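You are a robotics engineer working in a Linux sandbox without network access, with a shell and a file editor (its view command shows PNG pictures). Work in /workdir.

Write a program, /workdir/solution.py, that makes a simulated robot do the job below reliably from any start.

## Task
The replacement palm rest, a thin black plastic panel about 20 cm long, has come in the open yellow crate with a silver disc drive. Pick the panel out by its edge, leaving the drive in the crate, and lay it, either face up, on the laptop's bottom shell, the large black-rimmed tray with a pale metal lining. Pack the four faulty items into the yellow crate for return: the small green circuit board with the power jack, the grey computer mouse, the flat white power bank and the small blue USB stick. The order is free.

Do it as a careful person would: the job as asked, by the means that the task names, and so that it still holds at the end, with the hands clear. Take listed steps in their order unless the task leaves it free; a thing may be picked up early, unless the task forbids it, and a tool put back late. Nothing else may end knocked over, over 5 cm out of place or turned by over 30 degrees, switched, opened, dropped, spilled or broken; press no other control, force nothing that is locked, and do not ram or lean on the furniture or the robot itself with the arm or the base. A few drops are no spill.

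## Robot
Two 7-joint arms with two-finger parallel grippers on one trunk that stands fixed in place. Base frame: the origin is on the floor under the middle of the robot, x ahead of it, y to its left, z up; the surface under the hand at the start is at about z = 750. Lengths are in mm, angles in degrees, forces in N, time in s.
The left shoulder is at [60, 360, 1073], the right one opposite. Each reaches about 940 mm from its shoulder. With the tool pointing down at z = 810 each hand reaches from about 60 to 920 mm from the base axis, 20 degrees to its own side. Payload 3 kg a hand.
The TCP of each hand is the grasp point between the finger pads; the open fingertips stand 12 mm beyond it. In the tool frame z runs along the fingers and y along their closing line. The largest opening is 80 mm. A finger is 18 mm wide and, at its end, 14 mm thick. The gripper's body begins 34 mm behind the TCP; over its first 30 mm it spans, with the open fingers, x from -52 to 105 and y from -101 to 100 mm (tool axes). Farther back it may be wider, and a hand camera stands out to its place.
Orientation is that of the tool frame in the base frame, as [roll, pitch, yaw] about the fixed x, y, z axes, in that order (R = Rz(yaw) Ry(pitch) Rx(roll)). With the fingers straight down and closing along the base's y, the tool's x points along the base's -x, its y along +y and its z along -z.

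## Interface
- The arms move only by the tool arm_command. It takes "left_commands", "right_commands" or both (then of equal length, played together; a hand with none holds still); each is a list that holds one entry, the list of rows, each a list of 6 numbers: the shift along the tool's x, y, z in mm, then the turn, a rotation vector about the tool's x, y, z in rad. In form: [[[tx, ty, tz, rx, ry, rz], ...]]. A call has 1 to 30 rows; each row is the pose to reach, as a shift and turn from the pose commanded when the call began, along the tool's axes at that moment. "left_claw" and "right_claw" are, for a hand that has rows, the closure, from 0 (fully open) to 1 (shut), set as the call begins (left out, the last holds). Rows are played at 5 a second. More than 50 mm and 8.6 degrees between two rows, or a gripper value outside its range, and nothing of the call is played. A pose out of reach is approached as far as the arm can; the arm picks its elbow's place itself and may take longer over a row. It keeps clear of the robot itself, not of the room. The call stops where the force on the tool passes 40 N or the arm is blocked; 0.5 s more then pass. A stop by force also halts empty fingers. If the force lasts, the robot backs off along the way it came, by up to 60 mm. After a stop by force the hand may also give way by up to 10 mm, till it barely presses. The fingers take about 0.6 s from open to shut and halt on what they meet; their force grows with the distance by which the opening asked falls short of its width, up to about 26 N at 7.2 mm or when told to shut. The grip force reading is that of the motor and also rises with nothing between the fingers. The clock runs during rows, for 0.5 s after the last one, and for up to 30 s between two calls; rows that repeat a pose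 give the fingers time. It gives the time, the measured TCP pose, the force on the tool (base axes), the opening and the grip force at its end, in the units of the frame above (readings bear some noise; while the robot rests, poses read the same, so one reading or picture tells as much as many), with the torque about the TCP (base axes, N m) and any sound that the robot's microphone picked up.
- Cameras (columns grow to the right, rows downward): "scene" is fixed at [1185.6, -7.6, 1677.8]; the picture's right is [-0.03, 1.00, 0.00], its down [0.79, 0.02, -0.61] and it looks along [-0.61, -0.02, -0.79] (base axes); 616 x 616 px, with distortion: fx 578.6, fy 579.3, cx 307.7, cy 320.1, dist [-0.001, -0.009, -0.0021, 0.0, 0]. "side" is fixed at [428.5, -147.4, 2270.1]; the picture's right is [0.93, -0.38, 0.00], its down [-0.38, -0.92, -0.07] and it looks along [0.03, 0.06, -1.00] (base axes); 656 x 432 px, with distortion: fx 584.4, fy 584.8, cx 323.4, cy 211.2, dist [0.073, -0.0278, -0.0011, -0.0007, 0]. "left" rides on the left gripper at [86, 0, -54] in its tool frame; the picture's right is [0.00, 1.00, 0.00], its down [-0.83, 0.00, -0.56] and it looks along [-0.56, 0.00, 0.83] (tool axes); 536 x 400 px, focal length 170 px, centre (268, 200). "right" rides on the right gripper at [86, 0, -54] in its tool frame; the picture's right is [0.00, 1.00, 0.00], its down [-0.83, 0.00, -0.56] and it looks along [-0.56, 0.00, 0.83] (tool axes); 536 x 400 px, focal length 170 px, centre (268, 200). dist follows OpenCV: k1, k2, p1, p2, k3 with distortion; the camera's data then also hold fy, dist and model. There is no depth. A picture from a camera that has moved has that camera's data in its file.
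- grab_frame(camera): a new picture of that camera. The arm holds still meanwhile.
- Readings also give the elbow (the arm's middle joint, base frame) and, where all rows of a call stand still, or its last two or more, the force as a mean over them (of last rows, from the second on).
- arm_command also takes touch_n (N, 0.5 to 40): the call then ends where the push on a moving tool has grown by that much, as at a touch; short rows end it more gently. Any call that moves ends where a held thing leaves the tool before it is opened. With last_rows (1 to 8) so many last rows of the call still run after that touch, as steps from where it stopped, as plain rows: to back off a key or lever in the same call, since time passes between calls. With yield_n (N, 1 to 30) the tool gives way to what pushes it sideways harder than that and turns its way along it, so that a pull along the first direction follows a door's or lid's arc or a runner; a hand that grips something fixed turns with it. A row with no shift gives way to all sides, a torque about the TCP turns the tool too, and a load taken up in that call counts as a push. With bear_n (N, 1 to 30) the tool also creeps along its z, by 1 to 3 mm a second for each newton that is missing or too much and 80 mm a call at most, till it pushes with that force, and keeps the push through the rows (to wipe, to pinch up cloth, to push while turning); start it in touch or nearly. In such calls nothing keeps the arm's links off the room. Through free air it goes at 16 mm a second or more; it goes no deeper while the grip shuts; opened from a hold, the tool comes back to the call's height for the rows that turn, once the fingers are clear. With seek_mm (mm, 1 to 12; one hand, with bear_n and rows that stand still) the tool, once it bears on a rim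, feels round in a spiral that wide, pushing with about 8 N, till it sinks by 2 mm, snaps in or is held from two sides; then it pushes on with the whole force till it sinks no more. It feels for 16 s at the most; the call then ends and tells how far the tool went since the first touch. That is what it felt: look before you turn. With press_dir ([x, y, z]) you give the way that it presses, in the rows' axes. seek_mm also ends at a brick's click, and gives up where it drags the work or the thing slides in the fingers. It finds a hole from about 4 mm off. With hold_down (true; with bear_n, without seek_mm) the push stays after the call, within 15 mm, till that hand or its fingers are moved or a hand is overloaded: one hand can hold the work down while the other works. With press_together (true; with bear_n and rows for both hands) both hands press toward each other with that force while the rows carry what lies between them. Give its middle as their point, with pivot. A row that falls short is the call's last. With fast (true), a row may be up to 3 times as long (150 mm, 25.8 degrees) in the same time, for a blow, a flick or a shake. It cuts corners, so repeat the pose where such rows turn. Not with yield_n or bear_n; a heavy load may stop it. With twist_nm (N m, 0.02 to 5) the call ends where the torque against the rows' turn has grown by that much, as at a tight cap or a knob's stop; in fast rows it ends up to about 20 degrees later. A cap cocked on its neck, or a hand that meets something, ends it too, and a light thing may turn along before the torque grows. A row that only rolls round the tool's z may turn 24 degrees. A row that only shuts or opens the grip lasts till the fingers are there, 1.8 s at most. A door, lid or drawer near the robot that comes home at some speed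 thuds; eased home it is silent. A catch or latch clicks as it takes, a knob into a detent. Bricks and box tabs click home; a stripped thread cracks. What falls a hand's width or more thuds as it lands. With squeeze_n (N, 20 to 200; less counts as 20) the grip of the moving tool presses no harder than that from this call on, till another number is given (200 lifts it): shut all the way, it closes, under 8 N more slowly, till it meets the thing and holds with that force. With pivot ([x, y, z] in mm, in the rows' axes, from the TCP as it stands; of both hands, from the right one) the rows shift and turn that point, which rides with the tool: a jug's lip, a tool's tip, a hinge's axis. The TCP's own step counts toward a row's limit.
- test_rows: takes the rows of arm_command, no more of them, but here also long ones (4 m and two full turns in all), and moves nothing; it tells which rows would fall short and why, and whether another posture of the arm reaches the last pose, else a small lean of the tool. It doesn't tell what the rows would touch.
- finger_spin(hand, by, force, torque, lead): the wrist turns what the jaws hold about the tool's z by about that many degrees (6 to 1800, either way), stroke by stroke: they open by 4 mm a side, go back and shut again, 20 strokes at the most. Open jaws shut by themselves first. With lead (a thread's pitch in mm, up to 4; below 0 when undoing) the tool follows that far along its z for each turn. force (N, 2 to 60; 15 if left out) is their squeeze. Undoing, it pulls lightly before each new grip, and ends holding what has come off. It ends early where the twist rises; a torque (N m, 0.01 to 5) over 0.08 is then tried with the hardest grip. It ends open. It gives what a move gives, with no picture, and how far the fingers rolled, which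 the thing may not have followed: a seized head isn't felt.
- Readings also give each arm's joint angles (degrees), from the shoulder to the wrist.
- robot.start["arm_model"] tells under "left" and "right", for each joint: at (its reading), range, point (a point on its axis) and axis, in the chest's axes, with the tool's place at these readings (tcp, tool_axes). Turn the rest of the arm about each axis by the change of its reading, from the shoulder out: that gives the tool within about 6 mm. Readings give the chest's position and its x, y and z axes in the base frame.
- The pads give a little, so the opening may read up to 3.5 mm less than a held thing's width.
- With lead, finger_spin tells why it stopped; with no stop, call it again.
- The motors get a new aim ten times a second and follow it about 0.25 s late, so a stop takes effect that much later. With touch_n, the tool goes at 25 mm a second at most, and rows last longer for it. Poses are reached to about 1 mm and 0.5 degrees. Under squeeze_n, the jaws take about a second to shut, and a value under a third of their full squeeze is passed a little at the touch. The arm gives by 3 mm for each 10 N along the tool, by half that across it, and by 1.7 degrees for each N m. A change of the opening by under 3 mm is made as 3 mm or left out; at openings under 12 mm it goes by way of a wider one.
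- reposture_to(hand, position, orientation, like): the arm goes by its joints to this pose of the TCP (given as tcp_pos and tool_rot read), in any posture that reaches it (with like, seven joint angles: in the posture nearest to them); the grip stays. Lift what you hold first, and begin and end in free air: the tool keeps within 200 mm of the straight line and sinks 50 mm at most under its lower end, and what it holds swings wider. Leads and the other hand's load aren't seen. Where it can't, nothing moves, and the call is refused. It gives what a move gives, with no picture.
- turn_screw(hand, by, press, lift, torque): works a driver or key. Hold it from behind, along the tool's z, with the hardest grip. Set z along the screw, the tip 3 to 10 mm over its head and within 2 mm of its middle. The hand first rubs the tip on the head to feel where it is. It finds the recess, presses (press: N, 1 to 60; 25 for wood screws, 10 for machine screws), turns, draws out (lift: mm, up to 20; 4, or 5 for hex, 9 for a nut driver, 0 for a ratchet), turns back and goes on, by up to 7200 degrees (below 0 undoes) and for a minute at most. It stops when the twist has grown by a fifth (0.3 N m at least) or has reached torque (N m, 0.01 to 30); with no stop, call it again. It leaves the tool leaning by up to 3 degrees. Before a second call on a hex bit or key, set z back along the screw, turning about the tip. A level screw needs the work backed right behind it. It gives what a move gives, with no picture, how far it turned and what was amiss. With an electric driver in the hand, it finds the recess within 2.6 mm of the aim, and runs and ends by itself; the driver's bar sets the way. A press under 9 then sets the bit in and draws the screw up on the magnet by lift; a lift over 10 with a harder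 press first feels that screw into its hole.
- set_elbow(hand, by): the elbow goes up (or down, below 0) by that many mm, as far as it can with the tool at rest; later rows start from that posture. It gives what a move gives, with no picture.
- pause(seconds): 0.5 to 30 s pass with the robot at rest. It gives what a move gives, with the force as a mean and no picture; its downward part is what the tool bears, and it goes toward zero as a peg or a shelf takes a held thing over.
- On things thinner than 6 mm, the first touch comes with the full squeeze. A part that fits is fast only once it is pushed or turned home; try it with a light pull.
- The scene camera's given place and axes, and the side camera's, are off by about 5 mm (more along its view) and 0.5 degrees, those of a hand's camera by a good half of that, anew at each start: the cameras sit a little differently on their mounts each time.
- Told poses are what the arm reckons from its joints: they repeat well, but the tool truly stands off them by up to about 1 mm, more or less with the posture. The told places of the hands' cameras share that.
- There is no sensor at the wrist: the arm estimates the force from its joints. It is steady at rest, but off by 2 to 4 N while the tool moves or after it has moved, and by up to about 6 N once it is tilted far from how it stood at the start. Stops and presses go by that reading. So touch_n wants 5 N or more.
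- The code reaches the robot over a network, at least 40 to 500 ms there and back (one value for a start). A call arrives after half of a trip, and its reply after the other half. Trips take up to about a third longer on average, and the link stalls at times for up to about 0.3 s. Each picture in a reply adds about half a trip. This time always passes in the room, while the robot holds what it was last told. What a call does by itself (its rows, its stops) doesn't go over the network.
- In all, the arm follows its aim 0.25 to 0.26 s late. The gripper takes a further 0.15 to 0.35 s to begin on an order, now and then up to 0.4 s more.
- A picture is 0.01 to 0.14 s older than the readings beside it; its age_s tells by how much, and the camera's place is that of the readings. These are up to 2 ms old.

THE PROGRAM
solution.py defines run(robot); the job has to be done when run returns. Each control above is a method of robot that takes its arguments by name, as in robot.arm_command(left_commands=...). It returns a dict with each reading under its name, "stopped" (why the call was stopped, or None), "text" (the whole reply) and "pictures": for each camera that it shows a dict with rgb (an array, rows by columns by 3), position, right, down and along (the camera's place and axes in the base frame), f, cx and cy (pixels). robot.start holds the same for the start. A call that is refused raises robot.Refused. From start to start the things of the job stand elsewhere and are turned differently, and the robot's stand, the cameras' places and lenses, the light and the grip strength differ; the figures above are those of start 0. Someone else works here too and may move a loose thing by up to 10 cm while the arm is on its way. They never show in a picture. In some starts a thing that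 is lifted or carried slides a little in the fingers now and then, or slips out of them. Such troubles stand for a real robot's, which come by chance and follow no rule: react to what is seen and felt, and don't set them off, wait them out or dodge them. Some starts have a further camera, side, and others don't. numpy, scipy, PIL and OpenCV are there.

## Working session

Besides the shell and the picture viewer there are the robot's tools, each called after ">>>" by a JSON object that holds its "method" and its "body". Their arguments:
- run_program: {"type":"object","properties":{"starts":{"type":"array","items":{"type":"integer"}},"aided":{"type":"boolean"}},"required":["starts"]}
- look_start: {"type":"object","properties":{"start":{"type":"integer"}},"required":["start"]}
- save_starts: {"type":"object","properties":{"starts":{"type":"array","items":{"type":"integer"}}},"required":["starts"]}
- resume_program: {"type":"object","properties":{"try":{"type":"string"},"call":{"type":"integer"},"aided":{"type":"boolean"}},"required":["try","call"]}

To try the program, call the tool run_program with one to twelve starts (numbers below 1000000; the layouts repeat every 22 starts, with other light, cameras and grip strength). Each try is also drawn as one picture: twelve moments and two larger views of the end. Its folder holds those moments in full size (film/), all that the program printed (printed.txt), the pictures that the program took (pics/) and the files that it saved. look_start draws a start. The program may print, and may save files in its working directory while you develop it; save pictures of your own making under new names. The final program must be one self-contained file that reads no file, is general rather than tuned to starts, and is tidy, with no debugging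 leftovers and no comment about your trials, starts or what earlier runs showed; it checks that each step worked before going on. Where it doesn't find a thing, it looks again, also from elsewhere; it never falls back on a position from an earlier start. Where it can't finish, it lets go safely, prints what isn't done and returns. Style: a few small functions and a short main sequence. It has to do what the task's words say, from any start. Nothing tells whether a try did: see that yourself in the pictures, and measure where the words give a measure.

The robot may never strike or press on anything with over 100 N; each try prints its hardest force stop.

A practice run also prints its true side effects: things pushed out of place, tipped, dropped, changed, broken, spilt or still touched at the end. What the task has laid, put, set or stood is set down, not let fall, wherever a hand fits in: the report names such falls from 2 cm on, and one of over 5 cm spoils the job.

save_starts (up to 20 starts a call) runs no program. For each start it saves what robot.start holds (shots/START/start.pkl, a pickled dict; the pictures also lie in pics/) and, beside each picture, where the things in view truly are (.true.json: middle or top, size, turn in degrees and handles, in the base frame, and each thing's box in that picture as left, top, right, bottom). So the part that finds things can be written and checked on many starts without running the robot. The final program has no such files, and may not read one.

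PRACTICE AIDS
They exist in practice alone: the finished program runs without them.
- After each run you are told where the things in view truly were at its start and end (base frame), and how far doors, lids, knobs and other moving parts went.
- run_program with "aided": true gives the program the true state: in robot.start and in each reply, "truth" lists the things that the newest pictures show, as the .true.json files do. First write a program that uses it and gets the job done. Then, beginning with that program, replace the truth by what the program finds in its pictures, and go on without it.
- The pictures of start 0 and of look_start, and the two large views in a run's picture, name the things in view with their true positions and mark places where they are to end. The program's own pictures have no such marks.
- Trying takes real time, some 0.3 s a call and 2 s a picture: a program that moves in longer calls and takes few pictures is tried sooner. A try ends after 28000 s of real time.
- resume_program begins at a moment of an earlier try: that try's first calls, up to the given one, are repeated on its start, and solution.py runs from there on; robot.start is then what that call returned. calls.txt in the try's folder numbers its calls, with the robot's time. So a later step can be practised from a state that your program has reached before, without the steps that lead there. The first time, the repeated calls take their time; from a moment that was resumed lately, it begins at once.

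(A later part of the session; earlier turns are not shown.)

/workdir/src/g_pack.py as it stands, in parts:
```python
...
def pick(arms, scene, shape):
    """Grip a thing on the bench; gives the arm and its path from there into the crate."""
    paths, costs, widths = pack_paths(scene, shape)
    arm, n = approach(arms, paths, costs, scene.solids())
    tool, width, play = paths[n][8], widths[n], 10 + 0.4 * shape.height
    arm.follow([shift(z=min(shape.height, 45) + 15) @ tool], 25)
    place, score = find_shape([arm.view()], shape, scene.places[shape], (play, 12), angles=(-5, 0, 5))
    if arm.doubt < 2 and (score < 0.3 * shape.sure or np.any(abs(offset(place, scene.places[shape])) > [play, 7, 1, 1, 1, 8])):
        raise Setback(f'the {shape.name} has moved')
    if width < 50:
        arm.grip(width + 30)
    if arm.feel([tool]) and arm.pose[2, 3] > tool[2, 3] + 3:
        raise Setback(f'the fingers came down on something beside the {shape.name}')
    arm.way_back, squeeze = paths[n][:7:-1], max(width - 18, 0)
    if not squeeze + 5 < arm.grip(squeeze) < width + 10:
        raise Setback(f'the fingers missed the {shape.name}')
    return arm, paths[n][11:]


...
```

>>> {"method": "run_program", "body": {"starts": [22,6], "aided": true}}

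```text
start 22: the program ran to its end; ended at 293 s after 126 calls; force stops 0; side effects: mouse was dropped, not set down; computer mouse was let fall 14 cm into its place; picture: runs/022_start22/film.png
truly, at the start (base frame, mm): palm rest middle [460.0, -50.0, 881.0], turned 180.0 degrees; laptop bottom shell middle [831.0, -17.0, 775.0], turned 90.0 degrees; power bank middle [554.0, 332.0, 758.0], turned -73.0 degrees; parts bin middle [524.0, -16.0, 812.0], turned -130.0 degrees; power jack board middle [392.0, 188.0, 757.0], turned 86.0 degrees; computer mouse middle [456.0, -447.0, 769.0], turned -24.0 degrees; usb stick middle [561.0, 195.0, 754.0], turned 17.0 degrees; disc drive eject button middle [477.0, -123.0, 890.0], slid to -0.0 (shut 0.0, open 2.0); disc drive tray middle [452.0, -69.0, 889.0], slid to 0.0 (shut 0.0, open 95.0); disc drive middle [456.0, -58.0, 890.0], turned -173.0 degrees; tweezers leg middle [652.0, 253.0, 754.0], turned to -0.0 degrees (shut 0.0, open 6.0); tweezers middle [658.0, 256.0, 754.0], turned 90.0 degrees; soldering iron cord middle [832.0, -277.0, 777.0]; soldering iron plug middle [715.0, -470.0, 807.0], turned 90.0 degrees; steel parts dish middle [730.0, 300.0, 759.0], turned 86.0 degrees; small plastic cup middle [700.0, 480.0, 772.0], turned 90.0 degrees
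truly, at the end (base frame, mm): palm rest middle [460.0, -50.0, 881.0], turned 180.0 degrees; laptop bottom shell middle [831.0, -17.0, 775.0], turned 90.0 degrees; power bank middle [554.0, 332.0, 758.0], turned -73.0 degrees; parts bin middle [524.0, -16.0, 812.0], turned -130.0 degrees; power jack board middle [392.0, 188.0, 757.0], turned 86.0 degrees; computer mouse middle [446.0, -385.0, 769.0], turned 26.0 degrees; usb stick middle [561.0, 195.0, 754.0], turned 17.0 degrees; soldering iron plug middle [715.0, -470.0, 807.0], turned 90.0 degrees; bench socket switch middle [715.0, -548.0, 789.0], turned to -14.0 degrees (shut -14.0, open 14.0); disc drive tray middle [452.0, -69.0, 889.0], slid to 0.0 (shut 0.0, open 95.0); disc drive middle [456.0, -58.0, 890.0], turned -173.0 degrees; soldering iron cord middle [832.0, -277.0, 777.0]
truly, parts that move: disc drive eject button slides from 0 (shut) to 2 (open) mm: -0 at the start, -0 to -0 on the way, -0 at the end; disc drive tray slides from 0 (shut) to 95 (open) mm: 0 at the start, 0 to 0 on the way, 0 at the end; tweezers leg turns from 0 (shut) to 6 (open) degrees: -0 at the start, -0 to -0 on the way, -0 at the end; bench socket switch turns from -14 (shut) to 14 (open) degrees: -14 at the start, -14 to -14 on the way, -14 at the end
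sim 293 s, real 342 s

start 6: the program ran to its end; ended at 249 s after 119 calls; force stops 0; side effects: mouse was dropped, not set down; computer mouse was let fall 14 cm into its place; picture: runs/022_start6/film.png
truly, at the start (base frame, mm): palm rest middle [410.0, 0.0, 881.0], turned 180.0 degrees; laptop bottom shell middle [781.0, 33.0, 775.0], turned 90.0 degrees; power bank middle [541.0, 528.0, 758.0], turned -171.0 degrees; parts bin middle [454.0, 16.0, 812.0], turned -99.0 degrees; power jack board middle [387.0, 185.0, 757.0], turned 10.0 degrees; computer mouse middle [405.0, -365.0, 769.0], turned 15.0 degrees; usb stick middle [529.0, 174.0, 754.0], turned 112.0 degrees; disc drive eject button middle [427.0, -73.0, 890.0], slid to -0.0 (shut 0.0, open 2.0); disc drive tray middle [402.0, -19.0, 889.0], slid to 0.0 (shut 0.0, open 95.0); disc drive middle [406.0, -8.0, 890.0], turned -173.0 degrees; tweezers leg middle [602.0, 303.0, 754.0], turned to -0.0 degrees (shut 0.0, open 6.0); tweezers middle [608.0, 306.0, 754.0], turned 90.0 degrees; soldering iron cord middle [782.0, -227.0, 777.0]; steel parts dish middle [680.0, 350.0, 759.0], turned 86.0 degrees; soldering iron plug middle [665.0, -420.0, 807.0], turned 90.0 degrees; small plastic cup middle [650.0, 530.0, 772.0], turned 90.0 degrees
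truly, at the end (base frame, mm): palm rest middle [410.0, 0.0, 881.0], turned 180.0 degrees; laptop bottom shell middle [781.0, 33.0, 775.0], turned 90.0 degrees; power bank middle [541.0, 528.0, 758.0], turned -171.0 degrees; parts bin middle [454.0, 16.0, 812.0], turned -99.0 degrees; power jack board middle [387.0, 185.0, 757.0], turned 10.0 degrees; computer mouse middle [488.0, -362.0, 769.0], turned 23.0 degrees; usb stick middle [529.0, 174.0, 754.0], turned 112.0 degrees; soldering iron plug middle [665.0, -420.0, 807.0], turned 90.0 degrees; disc drive tray middle [402.0, -19.0, 889.0], slid to 0.0 (shut 0.0, open 95.0); soldering iron cord middle [782.0, -227.0, 777.0]; disc drive middle [406.0, -8.0, 890.0], turned -173.0 degrees
truly, parts that move: disc drive eject button slides from 0 (shut) to 2 (open) mm: -0 at the start, -0 to -0 on the way, -0 at the end; disc drive tray slides from 0 (shut) to 95 (open) mm: 0 at the start, 0 to 0 on the way, 0 at the end; tweezers leg turns from 0 (shut) to 6 (open) degrees: -0 at the start, -0 to -0 on the way, -0 at the end; bench socket switch turns from -14 (shut) to 14 (open) degrees: -14 at the start, -14 to -14 on the way, -14 at the end; board holder jaw slides from 0 (shut) to 60 (open) mm: -0 at the start, -0 to -0 on the way, -0 at the end
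sim 249 s, real 285 s
```

```bash
cd /workdir; for r in 022_start22 022_start6; do dev/lg $r | awk '$1>36' | grep -e DROPPED -e SETBACK -e 'find_shape' -e LIE -e FOUND | cut -c1-150; done
```

```text
 43.5 51 #21 find_shape ('mouse', ([ 455.1, -449.6, 750. , 66. ]), 0.79, ([456, -447, 769], -24, 0), 'pic', 7)
 43.5 51 #21 find_shape ('mouse', ([ 440.5, -447.9, 750. , 62. ]), 0.41, ([456, -447, 769], -24, 0), 'pic', 7)
 51.7 61 #24 find_shape ('mouse', ([ 450.9, -456.5, 750. , 71. ]), 0.6, ([456, -447, 769], -24, 0), 'pic', 8)
 58.1 66 #26 LIE 60 63.8
 66.3 74 #29 DROPPED 55 0 0 ([478, -370, 824], -23, 0) ([478, -370, 769], -23, 0)
 73.1 80 #33 find_shape ('mouse', ([ 477.1, -372.7, 750. , 68. ]), 0.72, ([478, -370, 769], -23, 0), 'pic', 9)
 73.1 81 #33 find_shape ('mouse', ([ 469.3, -372.1, 750. , 71. ]), 0.39, ([478, -370, 769], -23, 0), 'pic', 9)
 80.0 88 #36 find_shape ('mouse', ([ 477.4, -371.7, 750. , 65. ]), 0.7, ([478, -370, 769], -23, 0), 'pic', 10)
 86.4 93 #38 LIE 60 62.5
 93.8 103 #41 DROPPED 145 0 0 ([476, -374, 914], -23, 0) ([476, -374, 769], -23, 0)
 99.4 110 #45 find_shape ('mouse', ([ 476., -377., 750., 69.]), 0.74, ([476, -374, 769], -23, 0), 'pic', 11)
 99.4 110 #45 find_shape ('mouse', ([ 467.3, -376.1, 750. , 71. ]), 0.41, ([476, -374, 769], -23, 0), 'pic', 11)
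 106.4 116 #48 find_shape ('mouse', ([ 473.5, -383.5, 750. , 68. ]), 0.59, ([476, -374, 769], -23, 0), 'pic', 12)
 112.7 120 #50 LIE 60 62.5
 120.1 130 #53 DROPPED 145 0 0 ([478, -371, 914], -22, 0) ([478, -371, 769], -22, 0)
 126.0 140 #57 find_shape ('mouse', ([ 477.1, -373.7, 750. , 70. ]), 0.74, ([478, -371, 769], -22, 0), 'pic', 13)
 126.0 140 #57 find_shape ('mouse', ([ 469.3, -373.1, 750. , 72. ]), 0.39, ([478, -371, 769], -22, 0), 'pic', 13)
 133.0 149 #60 find_shape ('mouse', ([ 475.6, -380.6, 750. , 68. ]), 0.58, ([478, -371, 769], -22, 0), 'pic', 14)
 139.5 155 #62 LIE 60 62.5
 147.7 166 #65 DROPPED 55 15 0 ([478, -371, 818], -21, 15) ([480, -376, 769], -22, 14)
 154.6 172 #69 find_shape ('mouse', ([ 479.4, -377.7, 750. , 71. ]), 0.72, ([480, -376, 769], -22, 14), 'pic', 15)
 154.6 172 #69 find_shape ('mouse', ([ 473.7, -376.9, 750. , 70. ]), 0.49, ([480, -376, 769], -22, 14), 'pic', 15)
 161.7 182 #72 find_shape ('mouse', ([ 476.8, -385.3, 750. , 73. ]), 0.58, ([480, -376, 769], -22, 14), 'pic', 16)
 168.0 191 #74 LIE 60 62.8
 175.8 198 #77 DROPPED 145 15 0 ([478, -371, 909], -25, 20) ([469, -369, 769], -22, 14)
 181.6 204 #81 find_shape ('mouse', ([ 467.3, -371.4, 750. , 71. ]), 0.74, ([469, -369, 769], -22, 14), 'pic', 17)
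 181.6 204 #81 find_shape ('mouse', ([ 462.4, -370.7, 750. , 70. ]), 0.49, ([469, -369, 769], -22, 14), 'pic', 17)
 188.6 212 #84 find_shape ('mouse', ([ 466.7, -370.1, 750. , 71. ]), 0.68, ([469, -369, 769], -22, 14), 'pic', 18)
 194.9 218 #86 LIE 60 62.5
 203.3 228 #89 DROPPED 100 0 40 ([473, -376, 869], -11, 25) ([474, -411, 769], 9, 14)
 210.2 237 #93 find_shape ('mouse', ([ 472.8, -413.2, 750. , 101. ]), 0.78, ([474, -411, 769], 9, 14), 'pic', 19)
 210.2 237 #93 find_shape ('mouse', ([ 468., -414., 750., 101.]), 0.47, ([474, -411, 769], 9, 14), 'pic', 19)
 217.8 245 #96 find_shape ('mouse', ([ 470.1, -404.5, 750. , 101. ]), 0.34, ([474, -411, 769], 9, 14), 'pic', 20)
 224.2 254 #98 LIE 60 62.5
 232.9 268 #101 DROPPED 100 0 -50 ([466, -371, 869], 23, 63) ([441, -384, 769], 20, 0)
 240.4 279 #105 find_shape ('mouse', ([ 440.7, -386.1, 750. , 111. ]), 0.78, ([441, -384, 769], 20, 0), 'pic', 21)
 240.4 279 #105 find_shape ('mouse', ([ 432.4, -387.9, 750. , 117. ]), 0.39, ([441, -384, 769], 20, 0), 'pic', 21)
 247.4 290 #108 find_shape ('mouse', ([ 442.4, -390.7, 750. , 111. ]), 0.6, ([441, -384, 769], 20, 0), 'pic', 22)
 253.9 296 #110 LIE 60 57.0
 262.1 307 #113 DROPPED 145 30 0 ([474, -401, 908], 20, 30) ([474, -382, 769], 2, 0)
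 267.9 312 #117 find_shape ('mouse', ([ 473.9, -384. , 750. , 93. ]), 0.76, ([474, -382, 769], 2, 0), 'pic', 23)
 267.9 312 #117 find_shape ('mouse', ([ 466. , -384.9, 750. , 100. ]), 0.4, ([474, -382, 769], 2, 0), 'pic', 23)
 275.6 321 #120 find_shape ('mouse', ([ 471.7, -380.1, 750. , 95. ]), 0.48, ([474, -382, 769], 2, 0), 'pic', 24)
 281.9 328 #122 LIE 60 57.2
 291.2 340 #125 DROPPED 70 0 60 ([475, -400, 837], 26, 57) ([446, -385, 769], 26, 14)
 37.7 43 #21 find_shape ('mouse', ([ 406.9, -365.5, 750. , 106. ]), 0.75, ([405, -365, 769], 15, 0), 'pic', 7)
 37.7 43 #21 find_shape ('mouse', ([ 399.5, -366.9, 750. , 114. ]), 0.39, ([405, -365, 769], 15, 0), 'pic', 7)
 47.7 51 #26 find_shape ('mouse', ([ 404., -359., 750., 104.]), 0.32, ([405, -365, 769], 15, 0), 'pic', 8)
 53.0 56 #28 LIE 60 62.7
 60.0 63 #31 DROPPED 55 0 0 ([464, -371, 824], 16, 0) ([464, -371, 769], 16, 0)
 67.7 70 #35 find_shape ('mouse', ([ 465.3, -371.6, 750. , 108. ]), 0.73, ([464, -371, 769], 16, 0), 'pic', 9)
 67.7 70 #35 find_shape ('mouse', ([ 457.6, -373.1, 750. , 115. ]), 0.39, ([464, -371, 769], 16, 0), 'pic', 9)
 74.3 76 #38 find_shape ('mouse', ([ 463., -365., 750., 105.]), 0.34, ([464, -371, 769], 16, 0), 'pic', 10)
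 79.5 81 #40 LIE 60 62.5
 85.8 88 #43 DROPPED 145 0 0 ([464, -371, 914], 17, 1) ([464, -371, 769], 17, 0)
 91.9 96 #47 find_shape ('mouse', ([ 465.3, -371.6, 750. , 109. ]), 0.75, ([464, -371, 769], 17, 0), 'pic', 11)
 91.9 96 #47 find_shape ('mouse', ([ 473.7, -369.9, 750. , 114. ]), 0.35, ([464, -371, 769], 17, 0), 'pic', 11)
 98.8 105 #50 find_shape ('mouse', ([ 467.9, -404.8, 750. , 119. ]), 0.07, ([491, -458, 769], 17, 0), 'pic', 12)
 98.8 105 #50 SETBACK the mouse has moved
 106.2 115 #54 find_shape ('mouse', ([ 492.3, -458.6, 750. , 109. ]), 0.75, ([491, -458, 769], 17, 0), 'pic', 13)
 106.2 115 #54 find_shape ('mouse', ([ 498.3, -449.6, 750. , 109. ]), 0.46, ([491, -458, 769], 17, 0), 'pic', 13)
 113.1 122 #57 find_shape ('mouse', ([ 489.8, -452. , 750. , 105. ]), 0.38, ([491, -458, 769], 17, 0), 'pic', 14)
 118.3 127 #59 LIE 60 62.2
 125.5 137 #62 DROPPED 55 15 0 ([464, -371, 818], 18, 15) ([465, -375, 769], 17, 0)
 132.3 145 #66 find_shape ('mouse', ([ 467.1, -375.3, 750. , 109. ]), 0.73, ([465, -375, 769], 17, 0), 'pic', 15)
 132.3 146 #66 find_shape ('mouse', ([ 473.7, -368.1, 750. , 108. ]), 0.35, ([465, -375, 769], 17, 0), 'pic', 15)
 139.5 155 #69 find_shape ('mouse', ([ 463.9, -368.9, 750. , 106. ]), 0.33, ([465, -375, 769], 17, 0), 'pic', 16)
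 144.7 159 #71 LIE 60 62.5
 151.4 166 #74 DROPPED 145 15 0 ([464, -372, 908], 18, 15) ([468, -373, 769], 18, 14)
 157.2 171 #78 find_shape ('mouse', ([ 467.1, -373.3, 750. , 113. ]), 0.73, ([468, -373, 769], 18, 14), 'pic', 17)
 157.2 171 #78 find_shape ('mouse', ([ 463.2, -373.8, 750. , 112. ]), 0.42, ([468, -373, 769], 18, 14), 'pic', 17)
 164.2 181 #81 find_shape ('mouse', ([ 463.4, -367.3, 750. , 113. ]), 0.32, ([468, -373, 769], 18, 14), 'pic', 18)
 169.3 187 #83 LIE 60 63.1
 177.0 197 #86 DROPPED 100 0 40 ([464, -371, 870], 10, 26) ([491, -364, 780], -125, 97)
 185.8 205 #91 find_shape ('mouse', ([ 488., -367., 750., 123.]), 0.36, ([491, -364, 780], -125, 97), 'pic', 19)
 185.8 205 #91 find_shape ('mouse', ([ 492.2, -364.8, 750. , 116. ]), 0.54, ([491, -364, 780], -125, 97), 'pic', 19)
 193.4 212 #94 find_shape ('mouse', ([ 475. , -334.3, 750. , 116. ]), 0.36, ([491, -364, 780], -125, 97), 'pic', 20)
 193.4 212 #94 SETBACK the mouse has moved
 200.4 221 #98 find_shape ('mouse', ([ 487.8, -367.5, 750. , 122. ]), 0.38, ([491, -364, 780], -125, 97), 'pic', 21)
 200.4 221 #98 find_shape ('mouse', ([ 491.8, -363.9, 750. , 114. ]), 0.56, ([491, -364, 780], -125, 97), 'pic', 21)
 207.5 233 #101 find_shape ('mouse', ([ 476.1, -333.7, 750. , 117. ]), 0.33, ([491, -364, 780], -125, 97), 'pic', 22)
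 215.0 241 #104 LIE 34 36.1
 221.8 250 #107 DROPPED 145 30 0 ([459, -366, 909], -79, 96) ([435, -397, 769], 23, 0)
 226.8 254 #110 find_shape ('mouse', ([ 436.3, -397.5, 750. , 114. ]), 0.8, ([435, -397, 769], 23, 0), 'pic', 23)
 226.8 254 #110 find_shape ('mouse', ([ 441.9, -389.5, 750. , 114. ]), 0.37, ([435, -397, 769], 23, 0), 'pic', 23)
 233.6 263 #113 find_shape ('mouse', ([ 433.9, -392. , 750. , 112. ]), 0.33, ([435, -397, 769], 23, 0), 'pic', 24)
 238.7 269 #115 LIE 60 62.4
 247.7 284 #118 DROPPED 70 0 60 ([463, -370, 839], 5, 57) ([488, -362, 769], 23, 0)
```

```bash
cd /workdir; sed -i 's/10 + 0.4 \* shape.height/8 + 0.55 * shape.height/' src/g_pack.py; ./mk src/*.py dev/hook.py
```

```text
(no output)
```

>>> {"method": "run_program", "body": {"starts": [13,18,0,7], "aided": true}}

```text
start 13: the program ran to its end; ended at 364 s after 158 calls; force stops 0; side effects: none; picture: runs/023_start13/film.png
truly, at the start (base frame, mm): palm rest middle [360.0, -50.0, 881.0], turned -180.0 degrees; laptop bottom shell middle [731.0, -17.0, 775.0], turned 90.0 degrees; power bank middle [442.0, 369.0, 758.0], turned 77.0 degrees; parts bin middle [380.0, -6.0, 812.0], turned 118.0 degrees; power jack board middle [305.0, 261.0, 757.0], turned -90.0 degrees; computer mouse middle [413.0, -518.0, 769.0], turned -95.0 degrees; usb stick middle [484.0, 212.0, 754.0], turned 171.0 degrees; disc drive tray middle [352.0, -69.0, 889.0], slid to 0.0 (shut 0.0, open 95.0); disc drive middle [356.0, -58.0, 890.0], turned -173.0 degrees; tweezers leg middle [552.0, 253.0, 754.0], turned to -0.0 degrees (shut 0.0, open 6.0); tweezers middle [558.0, 256.0, 754.0], turned 90.0 degrees
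truly, at the end (base frame, mm): palm rest middle [751.0, 23.0, 785.0], turned -93.0 degrees; laptop bottom shell middle [731.0, -17.0, 775.0], turned 90.0 degrees; power bank middle [376.0, 0.0, 782.0], turned 29.0 degrees; parts bin middle [377.0, 1.0, 812.0], turned 119.0 degrees; power jack board middle [440.0, -3.0, 774.0], turned -66.0 degrees; computer mouse middle [380.0, 2.0, 809.0], turned 25.0 degrees; usb stick middle [419.0, 64.0, 758.0], turned 114.0 degrees
truly, parts that move: disc drive tray slides from 0 (shut) to 95 (open) mm: 0 at the start, 0 to 0 on the way, 0 at the end; tweezers leg turns from 0 (shut) to 6 (open) degrees: -0 at the start, -0 to -0 on the way, -0 at the end; bit case lid turns from 0 (shut) to 180 (open) degrees: 180 at the start, 180 to 180 on the way, 180 at the end; bench socket switch turns from -14 (shut) to 14 (open) degrees: -14 at the start, -14 to -14 on the way, -14 at the end; fan rotor turns from 0 (shut) to 360 (open) degrees: 0 at the start, 0 to 0 on the way, 0 at the end; multimeter dial turns from 0 (shut) to 120 (open) degrees: 0 at the start, 0 to 0 on the way, 0 at the end; board holder jaw slides from 0 (shut) to 60 (open) mm: -0 at the start, -0 to -0 on the way, -0 at the end
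Setback: the right arm was stopped: stopped in row 8 (right hand): the held thing left the tool; the commanded pose is now the measured one
sim 364 s, real 461 s

start 18: the program ran to its end; ended at 362 s after 145 calls; force stops 0; side effects: power bank was let fall 3 cm into its place; picture: runs/023_start18/film.png
truly, at the start (base frame, mm): palm rest middle [410.0, -50.0, 881.0], turned 180.0 degrees; laptop bottom shell middle [781.0, -17.0, 775.0], turned 90.0 degrees; power bank middle [541.0, 380.0, 758.0], turned -89.0 degrees; parts bin middle [475.0, -33.0, 812.0], turned 63.0 degrees; power jack board middle [360.0, 170.0, 757.0], turned 66.0 degrees; computer mouse middle [472.0, -254.0, 769.0], turned -68.0 degrees; usb stick middle [459.0, 185.0, 754.0], turned -81.0 degrees; disc drive eject button middle [427.0, -123.0, 890.0], slid to -0.0 (shut 0.0, open 2.0); tweezers leg middle [602.0, 253.0, 754.0], turned to -0.0 degrees (shut 0.0, open 6.0); tweezers middle [608.0, 256.0, 754.0], turned 90.0 degrees; steel parts dish middle [680.0, 300.0, 759.0], turned 86.0 degrees; disc drive tray middle [402.0, -69.0, 889.0], slid to 0.0 (shut 0.0, open 95.0); disc drive middle [406.0, -58.0, 890.0], turned -173.0 degrees; small plastic cup middle [650.0, 480.0, 772.0], turned 90.0 degrees; modem card middle [828.0, 265.0, 754.0], turned 78.0 degrees; laptop speaker middle [833.0, 224.0, 756.0], turned 105.0 degrees
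truly, at the end (base frame, mm): palm rest middle [777.0, 14.0, 784.0], turned 179.0 degrees; laptop bottom shell middle [781.0, -17.0, 775.0], turned 90.0 degrees; power bank middle [482.0, -25.0, 782.0], turned -27.0 degrees; parts bin middle [481.0, -25.0, 812.0], turned 63.0 degrees; power jack board middle [530.0, -90.0, 766.0], turned 61.0 degrees; computer mouse middle [480.0, -29.0, 808.0], turned -27.0 degrees; usb stick middle [534.0, -28.0, 771.0], turned -117.0 degrees
truly, parts that move: disc drive eject button slides from 0 (shut) to 2 (open) mm: -0 at the start, -0 to -0 on the way, -0 at the end; tweezers leg turns from 0 (shut) to 6 (open) degrees: -0 at the start, -0 to -0 on the way, -0 at the end; disc drive tray slides from 0 (shut) to 95 (open) mm: 0 at the start, 0 to 0 on the way, 0 at the end; bit case lid turns from 0 (shut) to 180 (open) degrees: 180 at the start, 180 to 180 on the way, 180 at the end; bench socket switch turns from -14 (shut) to 14 (open) degrees: -14 at the start, -14 to -14 on the way, -14 at the end; fan rotor turns from 0 (shut) to 360 (open) degrees: 0 at the start, 0 to 0 on the way, 0 at the end; hinge leaf turns from 0 (shut) to 175 (open) degrees: -0 at the start, -0 to -0 on the way, -0 at the end; multimeter dial turns from 0 (shut) to 120 (open) degrees: 0 at the start, 0 to 0 on the way, 0 at the end
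sim 362 s, real 455 s

start 0: the program ran to its end; ended at 446 s after 164 calls; force stops 0; side effects: none; picture: runs/023_start0/film.png
truly, at the start (base frame, mm): palm rest middle [460.0, -50.0, 881.0], turned 180.0 degrees; laptop bottom shell middle [831.0, -17.0, 775.0], turned 90.0 degrees; power bank middle [554.0, 332.0, 758.0], turned -73.0 degrees; parts bin middle [524.0, -16.0, 812.0], turned -130.0 degrees; power jack board middle [392.0, 188.0, 757.0], turned 86.0 degrees; computer mouse middle [456.0, -447.0, 769.0], turned -24.0 degrees; usb stick middle [561.0, 195.0, 754.0], turned 17.0 degrees; disc drive eject button middle [477.0, -123.0, 890.0], slid to -0.0 (shut 0.0, open 2.0); tweezers leg middle [652.0, 253.0, 754.0], turned to -0.0 degrees (shut 0.0, open 6.0); tweezers middle [658.0, 256.0, 754.0], turned 90.0 degrees; disc drive tray middle [452.0, -69.0, 889.0], slid to 0.0 (shut 0.0, open 95.0); steel parts dish middle [730.0, 300.0, 759.0], turned 86.0 degrees; disc drive middle [456.0, -58.0, 890.0], turned -173.0 degrees; soldering iron plug middle [715.0, -470.0, 807.0], turned 90.0 degrees; small plastic cup middle [700.0, 480.0, 772.0], turned 90.0 degrees
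truly, at the end (base frame, mm): palm rest middle [864.0, 23.0, 785.0], turned -101.0 degrees; laptop bottom shell middle [832.0, -17.0, 775.0], turned 90.0 degrees; power bank middle [530.0, -10.0, 782.0], turned -41.0 degrees; parts bin middle [530.0, -11.0, 812.0], turned -131.0 degrees; power jack board middle [459.0, 1.0, 774.0], turned 49.0 degrees; computer mouse middle [522.0, -10.0, 809.0], turned 135.0 degrees; usb stick middle [508.0, 59.0, 771.0], turned 50.0 degrees
truly, parts that move: disc drive eject button slides from 0 (shut) to 2 (open) mm: -0 at the start, -0 to -0 on the way, -0 at the end; tweezers leg turns from 0 (shut) to 6 (open) degrees: -0 at the start, -0 to -0 on the way, -0 at the end; disc drive tray slides from 0 (shut) to 95 (open) mm: 0 at the start, 0 to 0 on the way, 0 at the end; bench socket switch turns from -14 (shut) to 14 (open) degrees: -14 at the start, -14 to -14 on the way, -14 at the end; fan rotor turns from 0 (shut) to 360 (open) degrees: 0 at the start, 0 to 0 on the way, 0 at the end; bit case lid turns from 0 (shut) to 180 (open) degrees: 180 at the start, 180 to 180 on the way, 180 at the end
Setback: the right arm was stopped: stopped in row 6 (right hand): the held thing left the tool; the commanded pose is now the measured one
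sim 446 s, real 543 s

start 7: the program ran to its end; ended at 339 s after 151 calls; force stops 0; side effects: none; picture: runs/023_start7/film.png
truly, at the start (base frame, mm): palm rest middle [310.0, -50.0, 881.0], turned -180.0 degrees; laptop bottom shell middle [681.0, -17.0, 775.0], turned 90.0 degrees; power bank middle [296.0, 521.0, 757.0], turned -162.0 degrees; parts bin middle [298.0, -131.0, 812.0], turned -2.0 degrees; power jack board middle [411.0, 189.0, 757.0], turned -165.0 degrees; computer mouse middle [337.0, -522.0, 769.0], turned -149.0 degrees; usb stick middle [366.0, 271.0, 754.0], turned 40.0 degrees; tweezers leg middle [502.0, 253.0, 754.0], turned to -0.0 degrees (shut 0.0, open 6.0); tweezers middle [508.0, 256.0, 754.0], turned 90.0 degrees; steel parts dish middle [580.0, 300.0, 759.0], turned 86.0 degrees; small plastic cup middle [550.0, 480.0, 772.0], turned 90.0 degrees; soldering iron cord middle [682.0, -277.0, 777.0]; disc drive middle [306.0, -58.0, 890.0], turned -173.0 degrees; disc drive tray middle [302.0, -69.0, 889.0], slid to 0.0 (shut 0.0, open 95.0); foam swab middle [568.0, 534.0, 753.0], turned 1.0 degrees; soldering iron plug middle [565.0, -470.0, 807.0], turned 90.0 degrees
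truly, at the end (base frame, mm): palm rest middle [678.0, -3.0, 785.0], turned 91.0 degrees; laptop bottom shell middle [680.0, -16.0, 775.0], turned 90.0 degrees; power bank middle [291.0, -131.0, 782.0], turned 87.0 degrees; parts bin middle [291.0, -131.0, 812.0], turned -3.0 degrees; power jack board middle [255.0, -190.0, 783.0], turned 177.0 degrees; computer mouse middle [287.0, -131.0, 808.0], turned -93.0 degrees; usb stick middle [265.0, -196.0, 771.0], turned -4.0 degrees
truly, parts that move: tweezers leg turns from 0 (shut) to 6 (open) degrees: -0 at the start, -0 to -0 on the way, -0 at the end; disc drive tray slides from 0 (shut) to 95 (open) mm: 0 at the start, 0 to 0 on the way, 0 at the end; bit case lid turns from 0 (shut) to 180 (open) degrees: 180 at the start, 180 to 180 on the way, 180 at the end; bench socket switch turns from -14 (shut) to 14 (open) degrees: -14 at the start, -14 to -14 on the way, -14 at the end; fan rotor turns from 0 (shut) to 360 (open) degrees: 0 at the start, 0 to 0 on the way, 0 at the end; hinge leaf turns from 0 (shut) to 175 (open) degrees: -0 at the start, -0 to -0 on the way, -0 at the end; multimeter dial turns from 0 (shut) to 120 (open) degrees: 0 at the start, 0 to 0 on the way, 0 at the end; board holder jaw slides from 0 (shut) to 60 (open) mm: -0 at the start, -0 to -0 on the way, -0 at the end
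sim 339 s, real 439 s
```

```bash
cd /workdir; dev/lg 023_start18 | awk '$1>150' | grep -v best_ways | cut -c1-150 | sed 's/q \[[^]]*\]//' | grep -A22 -e "INHAND power bank" | head -40; for r in 13 18 0 7; do dev/lg 023_start$r | grep -e fit_crate -e 'left the' -e pick -e see_packed| cut -c1-130; done
```

```text
 289.5 353 #115 INHAND power bank [-29.3 -0.1 14.5] tilt 0
 289.5 353 #115 pick ('left', 68, ([-31.6, 0. , -16.2, 18.5, 0.3, 178.8]))
 294.3 361 #116 arm l 20 [492.5 -3.4 967.9] [-180. -22. 62.] w 67.5 F [0, -0.2, -1.9]  
 294.3 362 #117 fit_crate [-0.7 1.3 0. 0. 0. 0.2] 36.9 [481.5 -25.3 63. ] ([481, -25, 812], 63, 0)
 301.2 375 #118 truth moved power bank [482, -23, 943] -> [482, -24, 811] -27.0 33
 301.2 375 #118 arm l 23 [492.6 -4.3 835.3] [-180. -22. 63.] w 67.5 F [-1.2, -0.7, -2.7]  row 18 (left hand) TOUCH
 302.5 378 #119 truth moved power jack board [515, -81, 777] -> [529, -90, 766] 61.0 25
 302.5 378 #119 arm l 6 [492.8 -4.4 833.6] [-180. -21. 63.] w 67.5 F [-0.4, -1.8, -2.3]  row 2 (left hand) TOUCH
 304.7 381 #120 truth moved power bank [482, -25, 810] -> [482, -25, 782] -27.0 6
 304.7 381 #120 arm l 6 [492.6 -4.9 834.5] [180. -20. 63.] w 77.6 F [0.5, 0.2, -1.4]  
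 307.2 384 #121 arm l 9 [492.9 -4.6 967.3] [-180. -22. 63.] w 77.6 F [-0.7, -2.6, -0.3]  
 309.2 386 #122 arm l 6 [492.9 -4.6 967.5] [-180. -22. 63.] w 77.6 F [-1.2, -2.8, -0.2]  
 310.2 387 #123 arm l 1 [492.7 -5.2 990.5] [-180. -22. 63.] w 77.6 F [-0.2, -1.1, -0.8]  
 311.4 389 #124 arm l 2 [499.7 -47.4 989.5] [180. -26. 63.] w 77.6 F [0.6, 0.6, -0.6]  
 311.4 390 #125 find_shape ('power bank', ([479.4, -27.9, 754. , 63.8]), 0.94, ([482, -25, 782], -27, 6), 'pic', 29)
 311.4 390 #125 find_shape ('power bank', ([482.1, -24.8, 770. , 63.8]), 0.96, ([482, -25, 782], -27, 6), 'pic', 29)
 311.4 390 #125 find_shape ('power bank', ([488.5, -16.8, 790. , 62.8]), 0.74, ([482, -25, 782], -27, 6), 'pic', 29)
 311.4 390 #125 see_packed ('power bank', True)
 314.7 394 #126 arm l 8 [ 499.8 -48.2 1240.3] [180. -26. 63.] w 77.6 F [-0.4, -1.5, -0.8]  
 320.0 399 #127 arm l 19 [ 332.3 569.4 1241.7] [180. -0. 180.] w 77.6 F [-1.6, -0.8, -0.4]  
 323.7 404 #128 arm r 13 [ 462.7 -254.1 988. ] [-180. -20. -180.] w 80.0 F [-0.3, -1.3, 0.1]  
 323.7 405 #129 find_shape ('mouse', ([ 473.9, -255. , 750. , 21. ]), 0.75, ([472, -254, 769], -68, 0), 'pic', 30)
 323.7 405 #129 find_shape ('mouse', ([ 458.9, -246.7, 750. , 19. ]), 0.42, ([472, -254, 769], -68, 0), 'pic', 30)
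 136.1 170 #63 see_packed ('drive', True)
 160.1 196 #73 pick ('left', 18, ([ 20.1, 0. , -17.6, -46.7, -0.3, 173.5]))
 164.5 204 #75 fit_crate [-1. -1.6 0. 0. 0. -0.3] 31.8 [378.1 0.7 118.2] ([377, 1, 812], 119, 0)
 181.2 223 #82 see_packed ('USB stick', True)
 209.4 254 #93 pick ('right', 40, ([ 3.9, -0.2, -16.6, 0.1, 15.1, -0.2]))
 211.5 257 #94 arm r 20 [368.4 216.4 912.2] [180. -15. -86.] w 21.5 F [-1.6, 0.5, -0.6] q [ 54 36 12 88 -15 70 -23] row 8 (right h
 211.5 257 #94 PRINT Setback: the right arm was stopped: row 8 (right hand): the held thing left the tool; the commanded pose is n
 249.7 303 #109 pick ('right', 40, ([ 3.5, -0.1, -16.6, 0.1, 15. , -0. ]))
 254.4 312 #111 fit_crate [-0.1 -1.8 0. 0. 0. 0.7] 28.6 [377.9 1.6 119.2] ([377, 1, 812], 119, 0)
 270.0 332 #118 see_packed ('circuit board', True)
 291.6 357 #127 pick ('left', 68, ([ -9. , 0.2, -17.4, -46.4, -0.5, 173.8]))
 296.7 369 #129 fit_crate [-1.2 0.1 0. 0. 0. 0.5] 33.6 [376.7 -0.3 119. ] ([377, 1, 812], 119, 0)
 313.2 396 #136 see_packed ('power bank', True)
 333.4 420 #145 pick ('right', 60, ([ -4.6, 0.3, -16.2, 23.5, 0.2, -178.4]))
 340.8 432 #148 fit_crate [-2.6 -2.6 0. 0. 0. 0.6] 19.6 [379.8 -0.2 119.1] ([377, 1, 812], 119, 0)
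 356.3 455 #156 see_packed ('mouse', True)
 160.7 209 #67 see_packed ('drive', True)
 189.1 237 #77 pick ('left', 18, ([ 3. , -0.3, -16.5, 24. , 0.3, -178.4]))
 193.7 243 #79 fit_crate [-2.3 1.7 0. 0. 0. 0.3] 32.8 [480.5 -26.5 63. ] ([481, -25, 812], 63, 0)
 211.0 264 #86 see_packed ('USB stick', True)
 240.5 296 #96 pick ('right', 40, ([ -9.8, 0.3, -16.4, -0. , 15. , -0.4]))
 245.1 303 #98 fit_crate [1.3 0.1 0. 0. 0. 0.2] 39.5 [483.5 -24.1 63. ] ([481, -25, 812], 63, 0)
 261.2 322 #105 see_packed ('circuit board', True)
 289.5 353 #115 pick ('left', 68, ([-31.6, 0. , -16.2, 18.5, 0.3, 178.8]))
 294.3 362 #117 fit_crate [-0.7 1.3 0. 0. 0. 0.2] 36.9 [481.5 -25.3 63. ] ([481, -25, 812], 63, 0)
 311.4 390 #125 see_packed ('power bank', True)
 334.8 416 #134 pick ('right', 60, ([ 5. , -0.2, -16.7, 0.1, 15. , 0.3]))
 339.4 426 #136 fit_crate [-1.7 1.2 0. 0. 0. 0.3] 37.9 [481.1 -26.2 63.1] ([481, -25, 812], 63, 0)
 353.9 448 #143 see_packed ('mouse', True)
 127.8 164 #46 arm r 6 [764.8 70. 916.4] [-118. -10. -108.] w 0.0 F [1.4, 0.3, 1.6] q [ 36 54 5 70 -82 54 12] row 6 (right hand): 
 127.8 164 #46 PRINT Setback: the right arm was stopped: row 6 (right hand): the held thing left the tool; the commanded pose is n
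 215.9 265 #85 see_packed ('drive', True)
 248.7 300 #95 pick ('left', 18, ([ -9.8, 0.3, -15.6, 19. , -0.2, 178.9]))
 253.5 309 #97 fit_crate [-0.4 1.4 0. 0. 0. 0.6] 39.3 [ 528.2 -11. -130. ] ([531, -10, 812], -130, 0)
 272.0 330 #104 see_packed ('USB stick', True)
 305.1 366 #115 pick ('right', 40, ([ -3.7, 0.4, -16.6, -0. , 14.9, 0.1]))
 309.8 377 #117 fit_crate [-3.5 1.7 0. 0. 0. -0.4] 35.3 [ 530.5 -8.8 -131.1] ([531, -10, 812], -130, 0)
 327.7 399 #124 see_packed ('circuit board', True)
 358.5 434 #133 pick ('left', 68, ([-17.9, -0.2, -15.6, 18.6, -0. , 178.9]))
 363.5 442 #135 fit_crate [-2.3 1.5 0. 0. 0. 0.3] 21.0 [ 529.5 -9.6 -130.4] ([531, -10, 812], -130, 0)
 382.6 468 #142 see_packed ('power bank', True)
 410.9 498 #151 pick ('right', 60, ([ -4.3, -0.4, -16.8, -23.2, 0.2, 178.5]))
 418.9 512 #154 fit_crate [0.3 1.2 0. 0. 0. 0.2] 23.6 [ 527.6 -11.3 -130.4] ([530, -11, 812], -131, 0)
 437.1 536 #162 see_packed ('mouse', True)
 150.7 190 #68 see_packed ('drive', True)
 174.3 217 #78 pick ('left', 18, ([-13.2, -0.2, -18.1, 0.1, 29.9, -0.2]))
 181.6 230 #81 fit_crate [0. 1.2 0. 0. 0. 0.4] 49.9 [ 290.3 -131.4 -2.9] ([291, -131, 812], -3, 0)
 197.7 249 #88 see_packed ('USB stick', True)
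 214.5 270 #96 pick ('left', 40, ([ -3.3, -0.1, -17. , -0.1, 15.1, -0.1]))
 221.5 282 #99 fit_crate [0.6 1.3 0. 0. 0. 0.4] 45.9 [ 290.8 -131.4 -3. ] ([291, -131, 812], -3, 0)
 237.0 301 #106 see_packed ('circuit board', True)
 262.0 331 #118 pick ('left', 68, ([-21.1, -0. , -17.6, -0. , 29.9, 0.1]))
 270.4 348 #121 fit_crate [-2.3 1.1 0. 0. 0. -0. ] 46.5 [ 288. -131.4 -3.3] ([291, -131, 812], -3, 0)
 285.5 369 #128 see_packed ('power bank', True)
 311.3 403 #139 pick ('right', 60, ([ -4.8, -0.2, -16.5, -23.3, 0.2, 178.5]))
 318.3 415 #142 fit_crate [-1.3 0.1 0. 0. 0. 0.5] 17.9 [ 288.9 -132.5 -2.8] ([291, -131, 812], -3, 0)
 332.5 432 #149 see_packed ('mouse', True)
```

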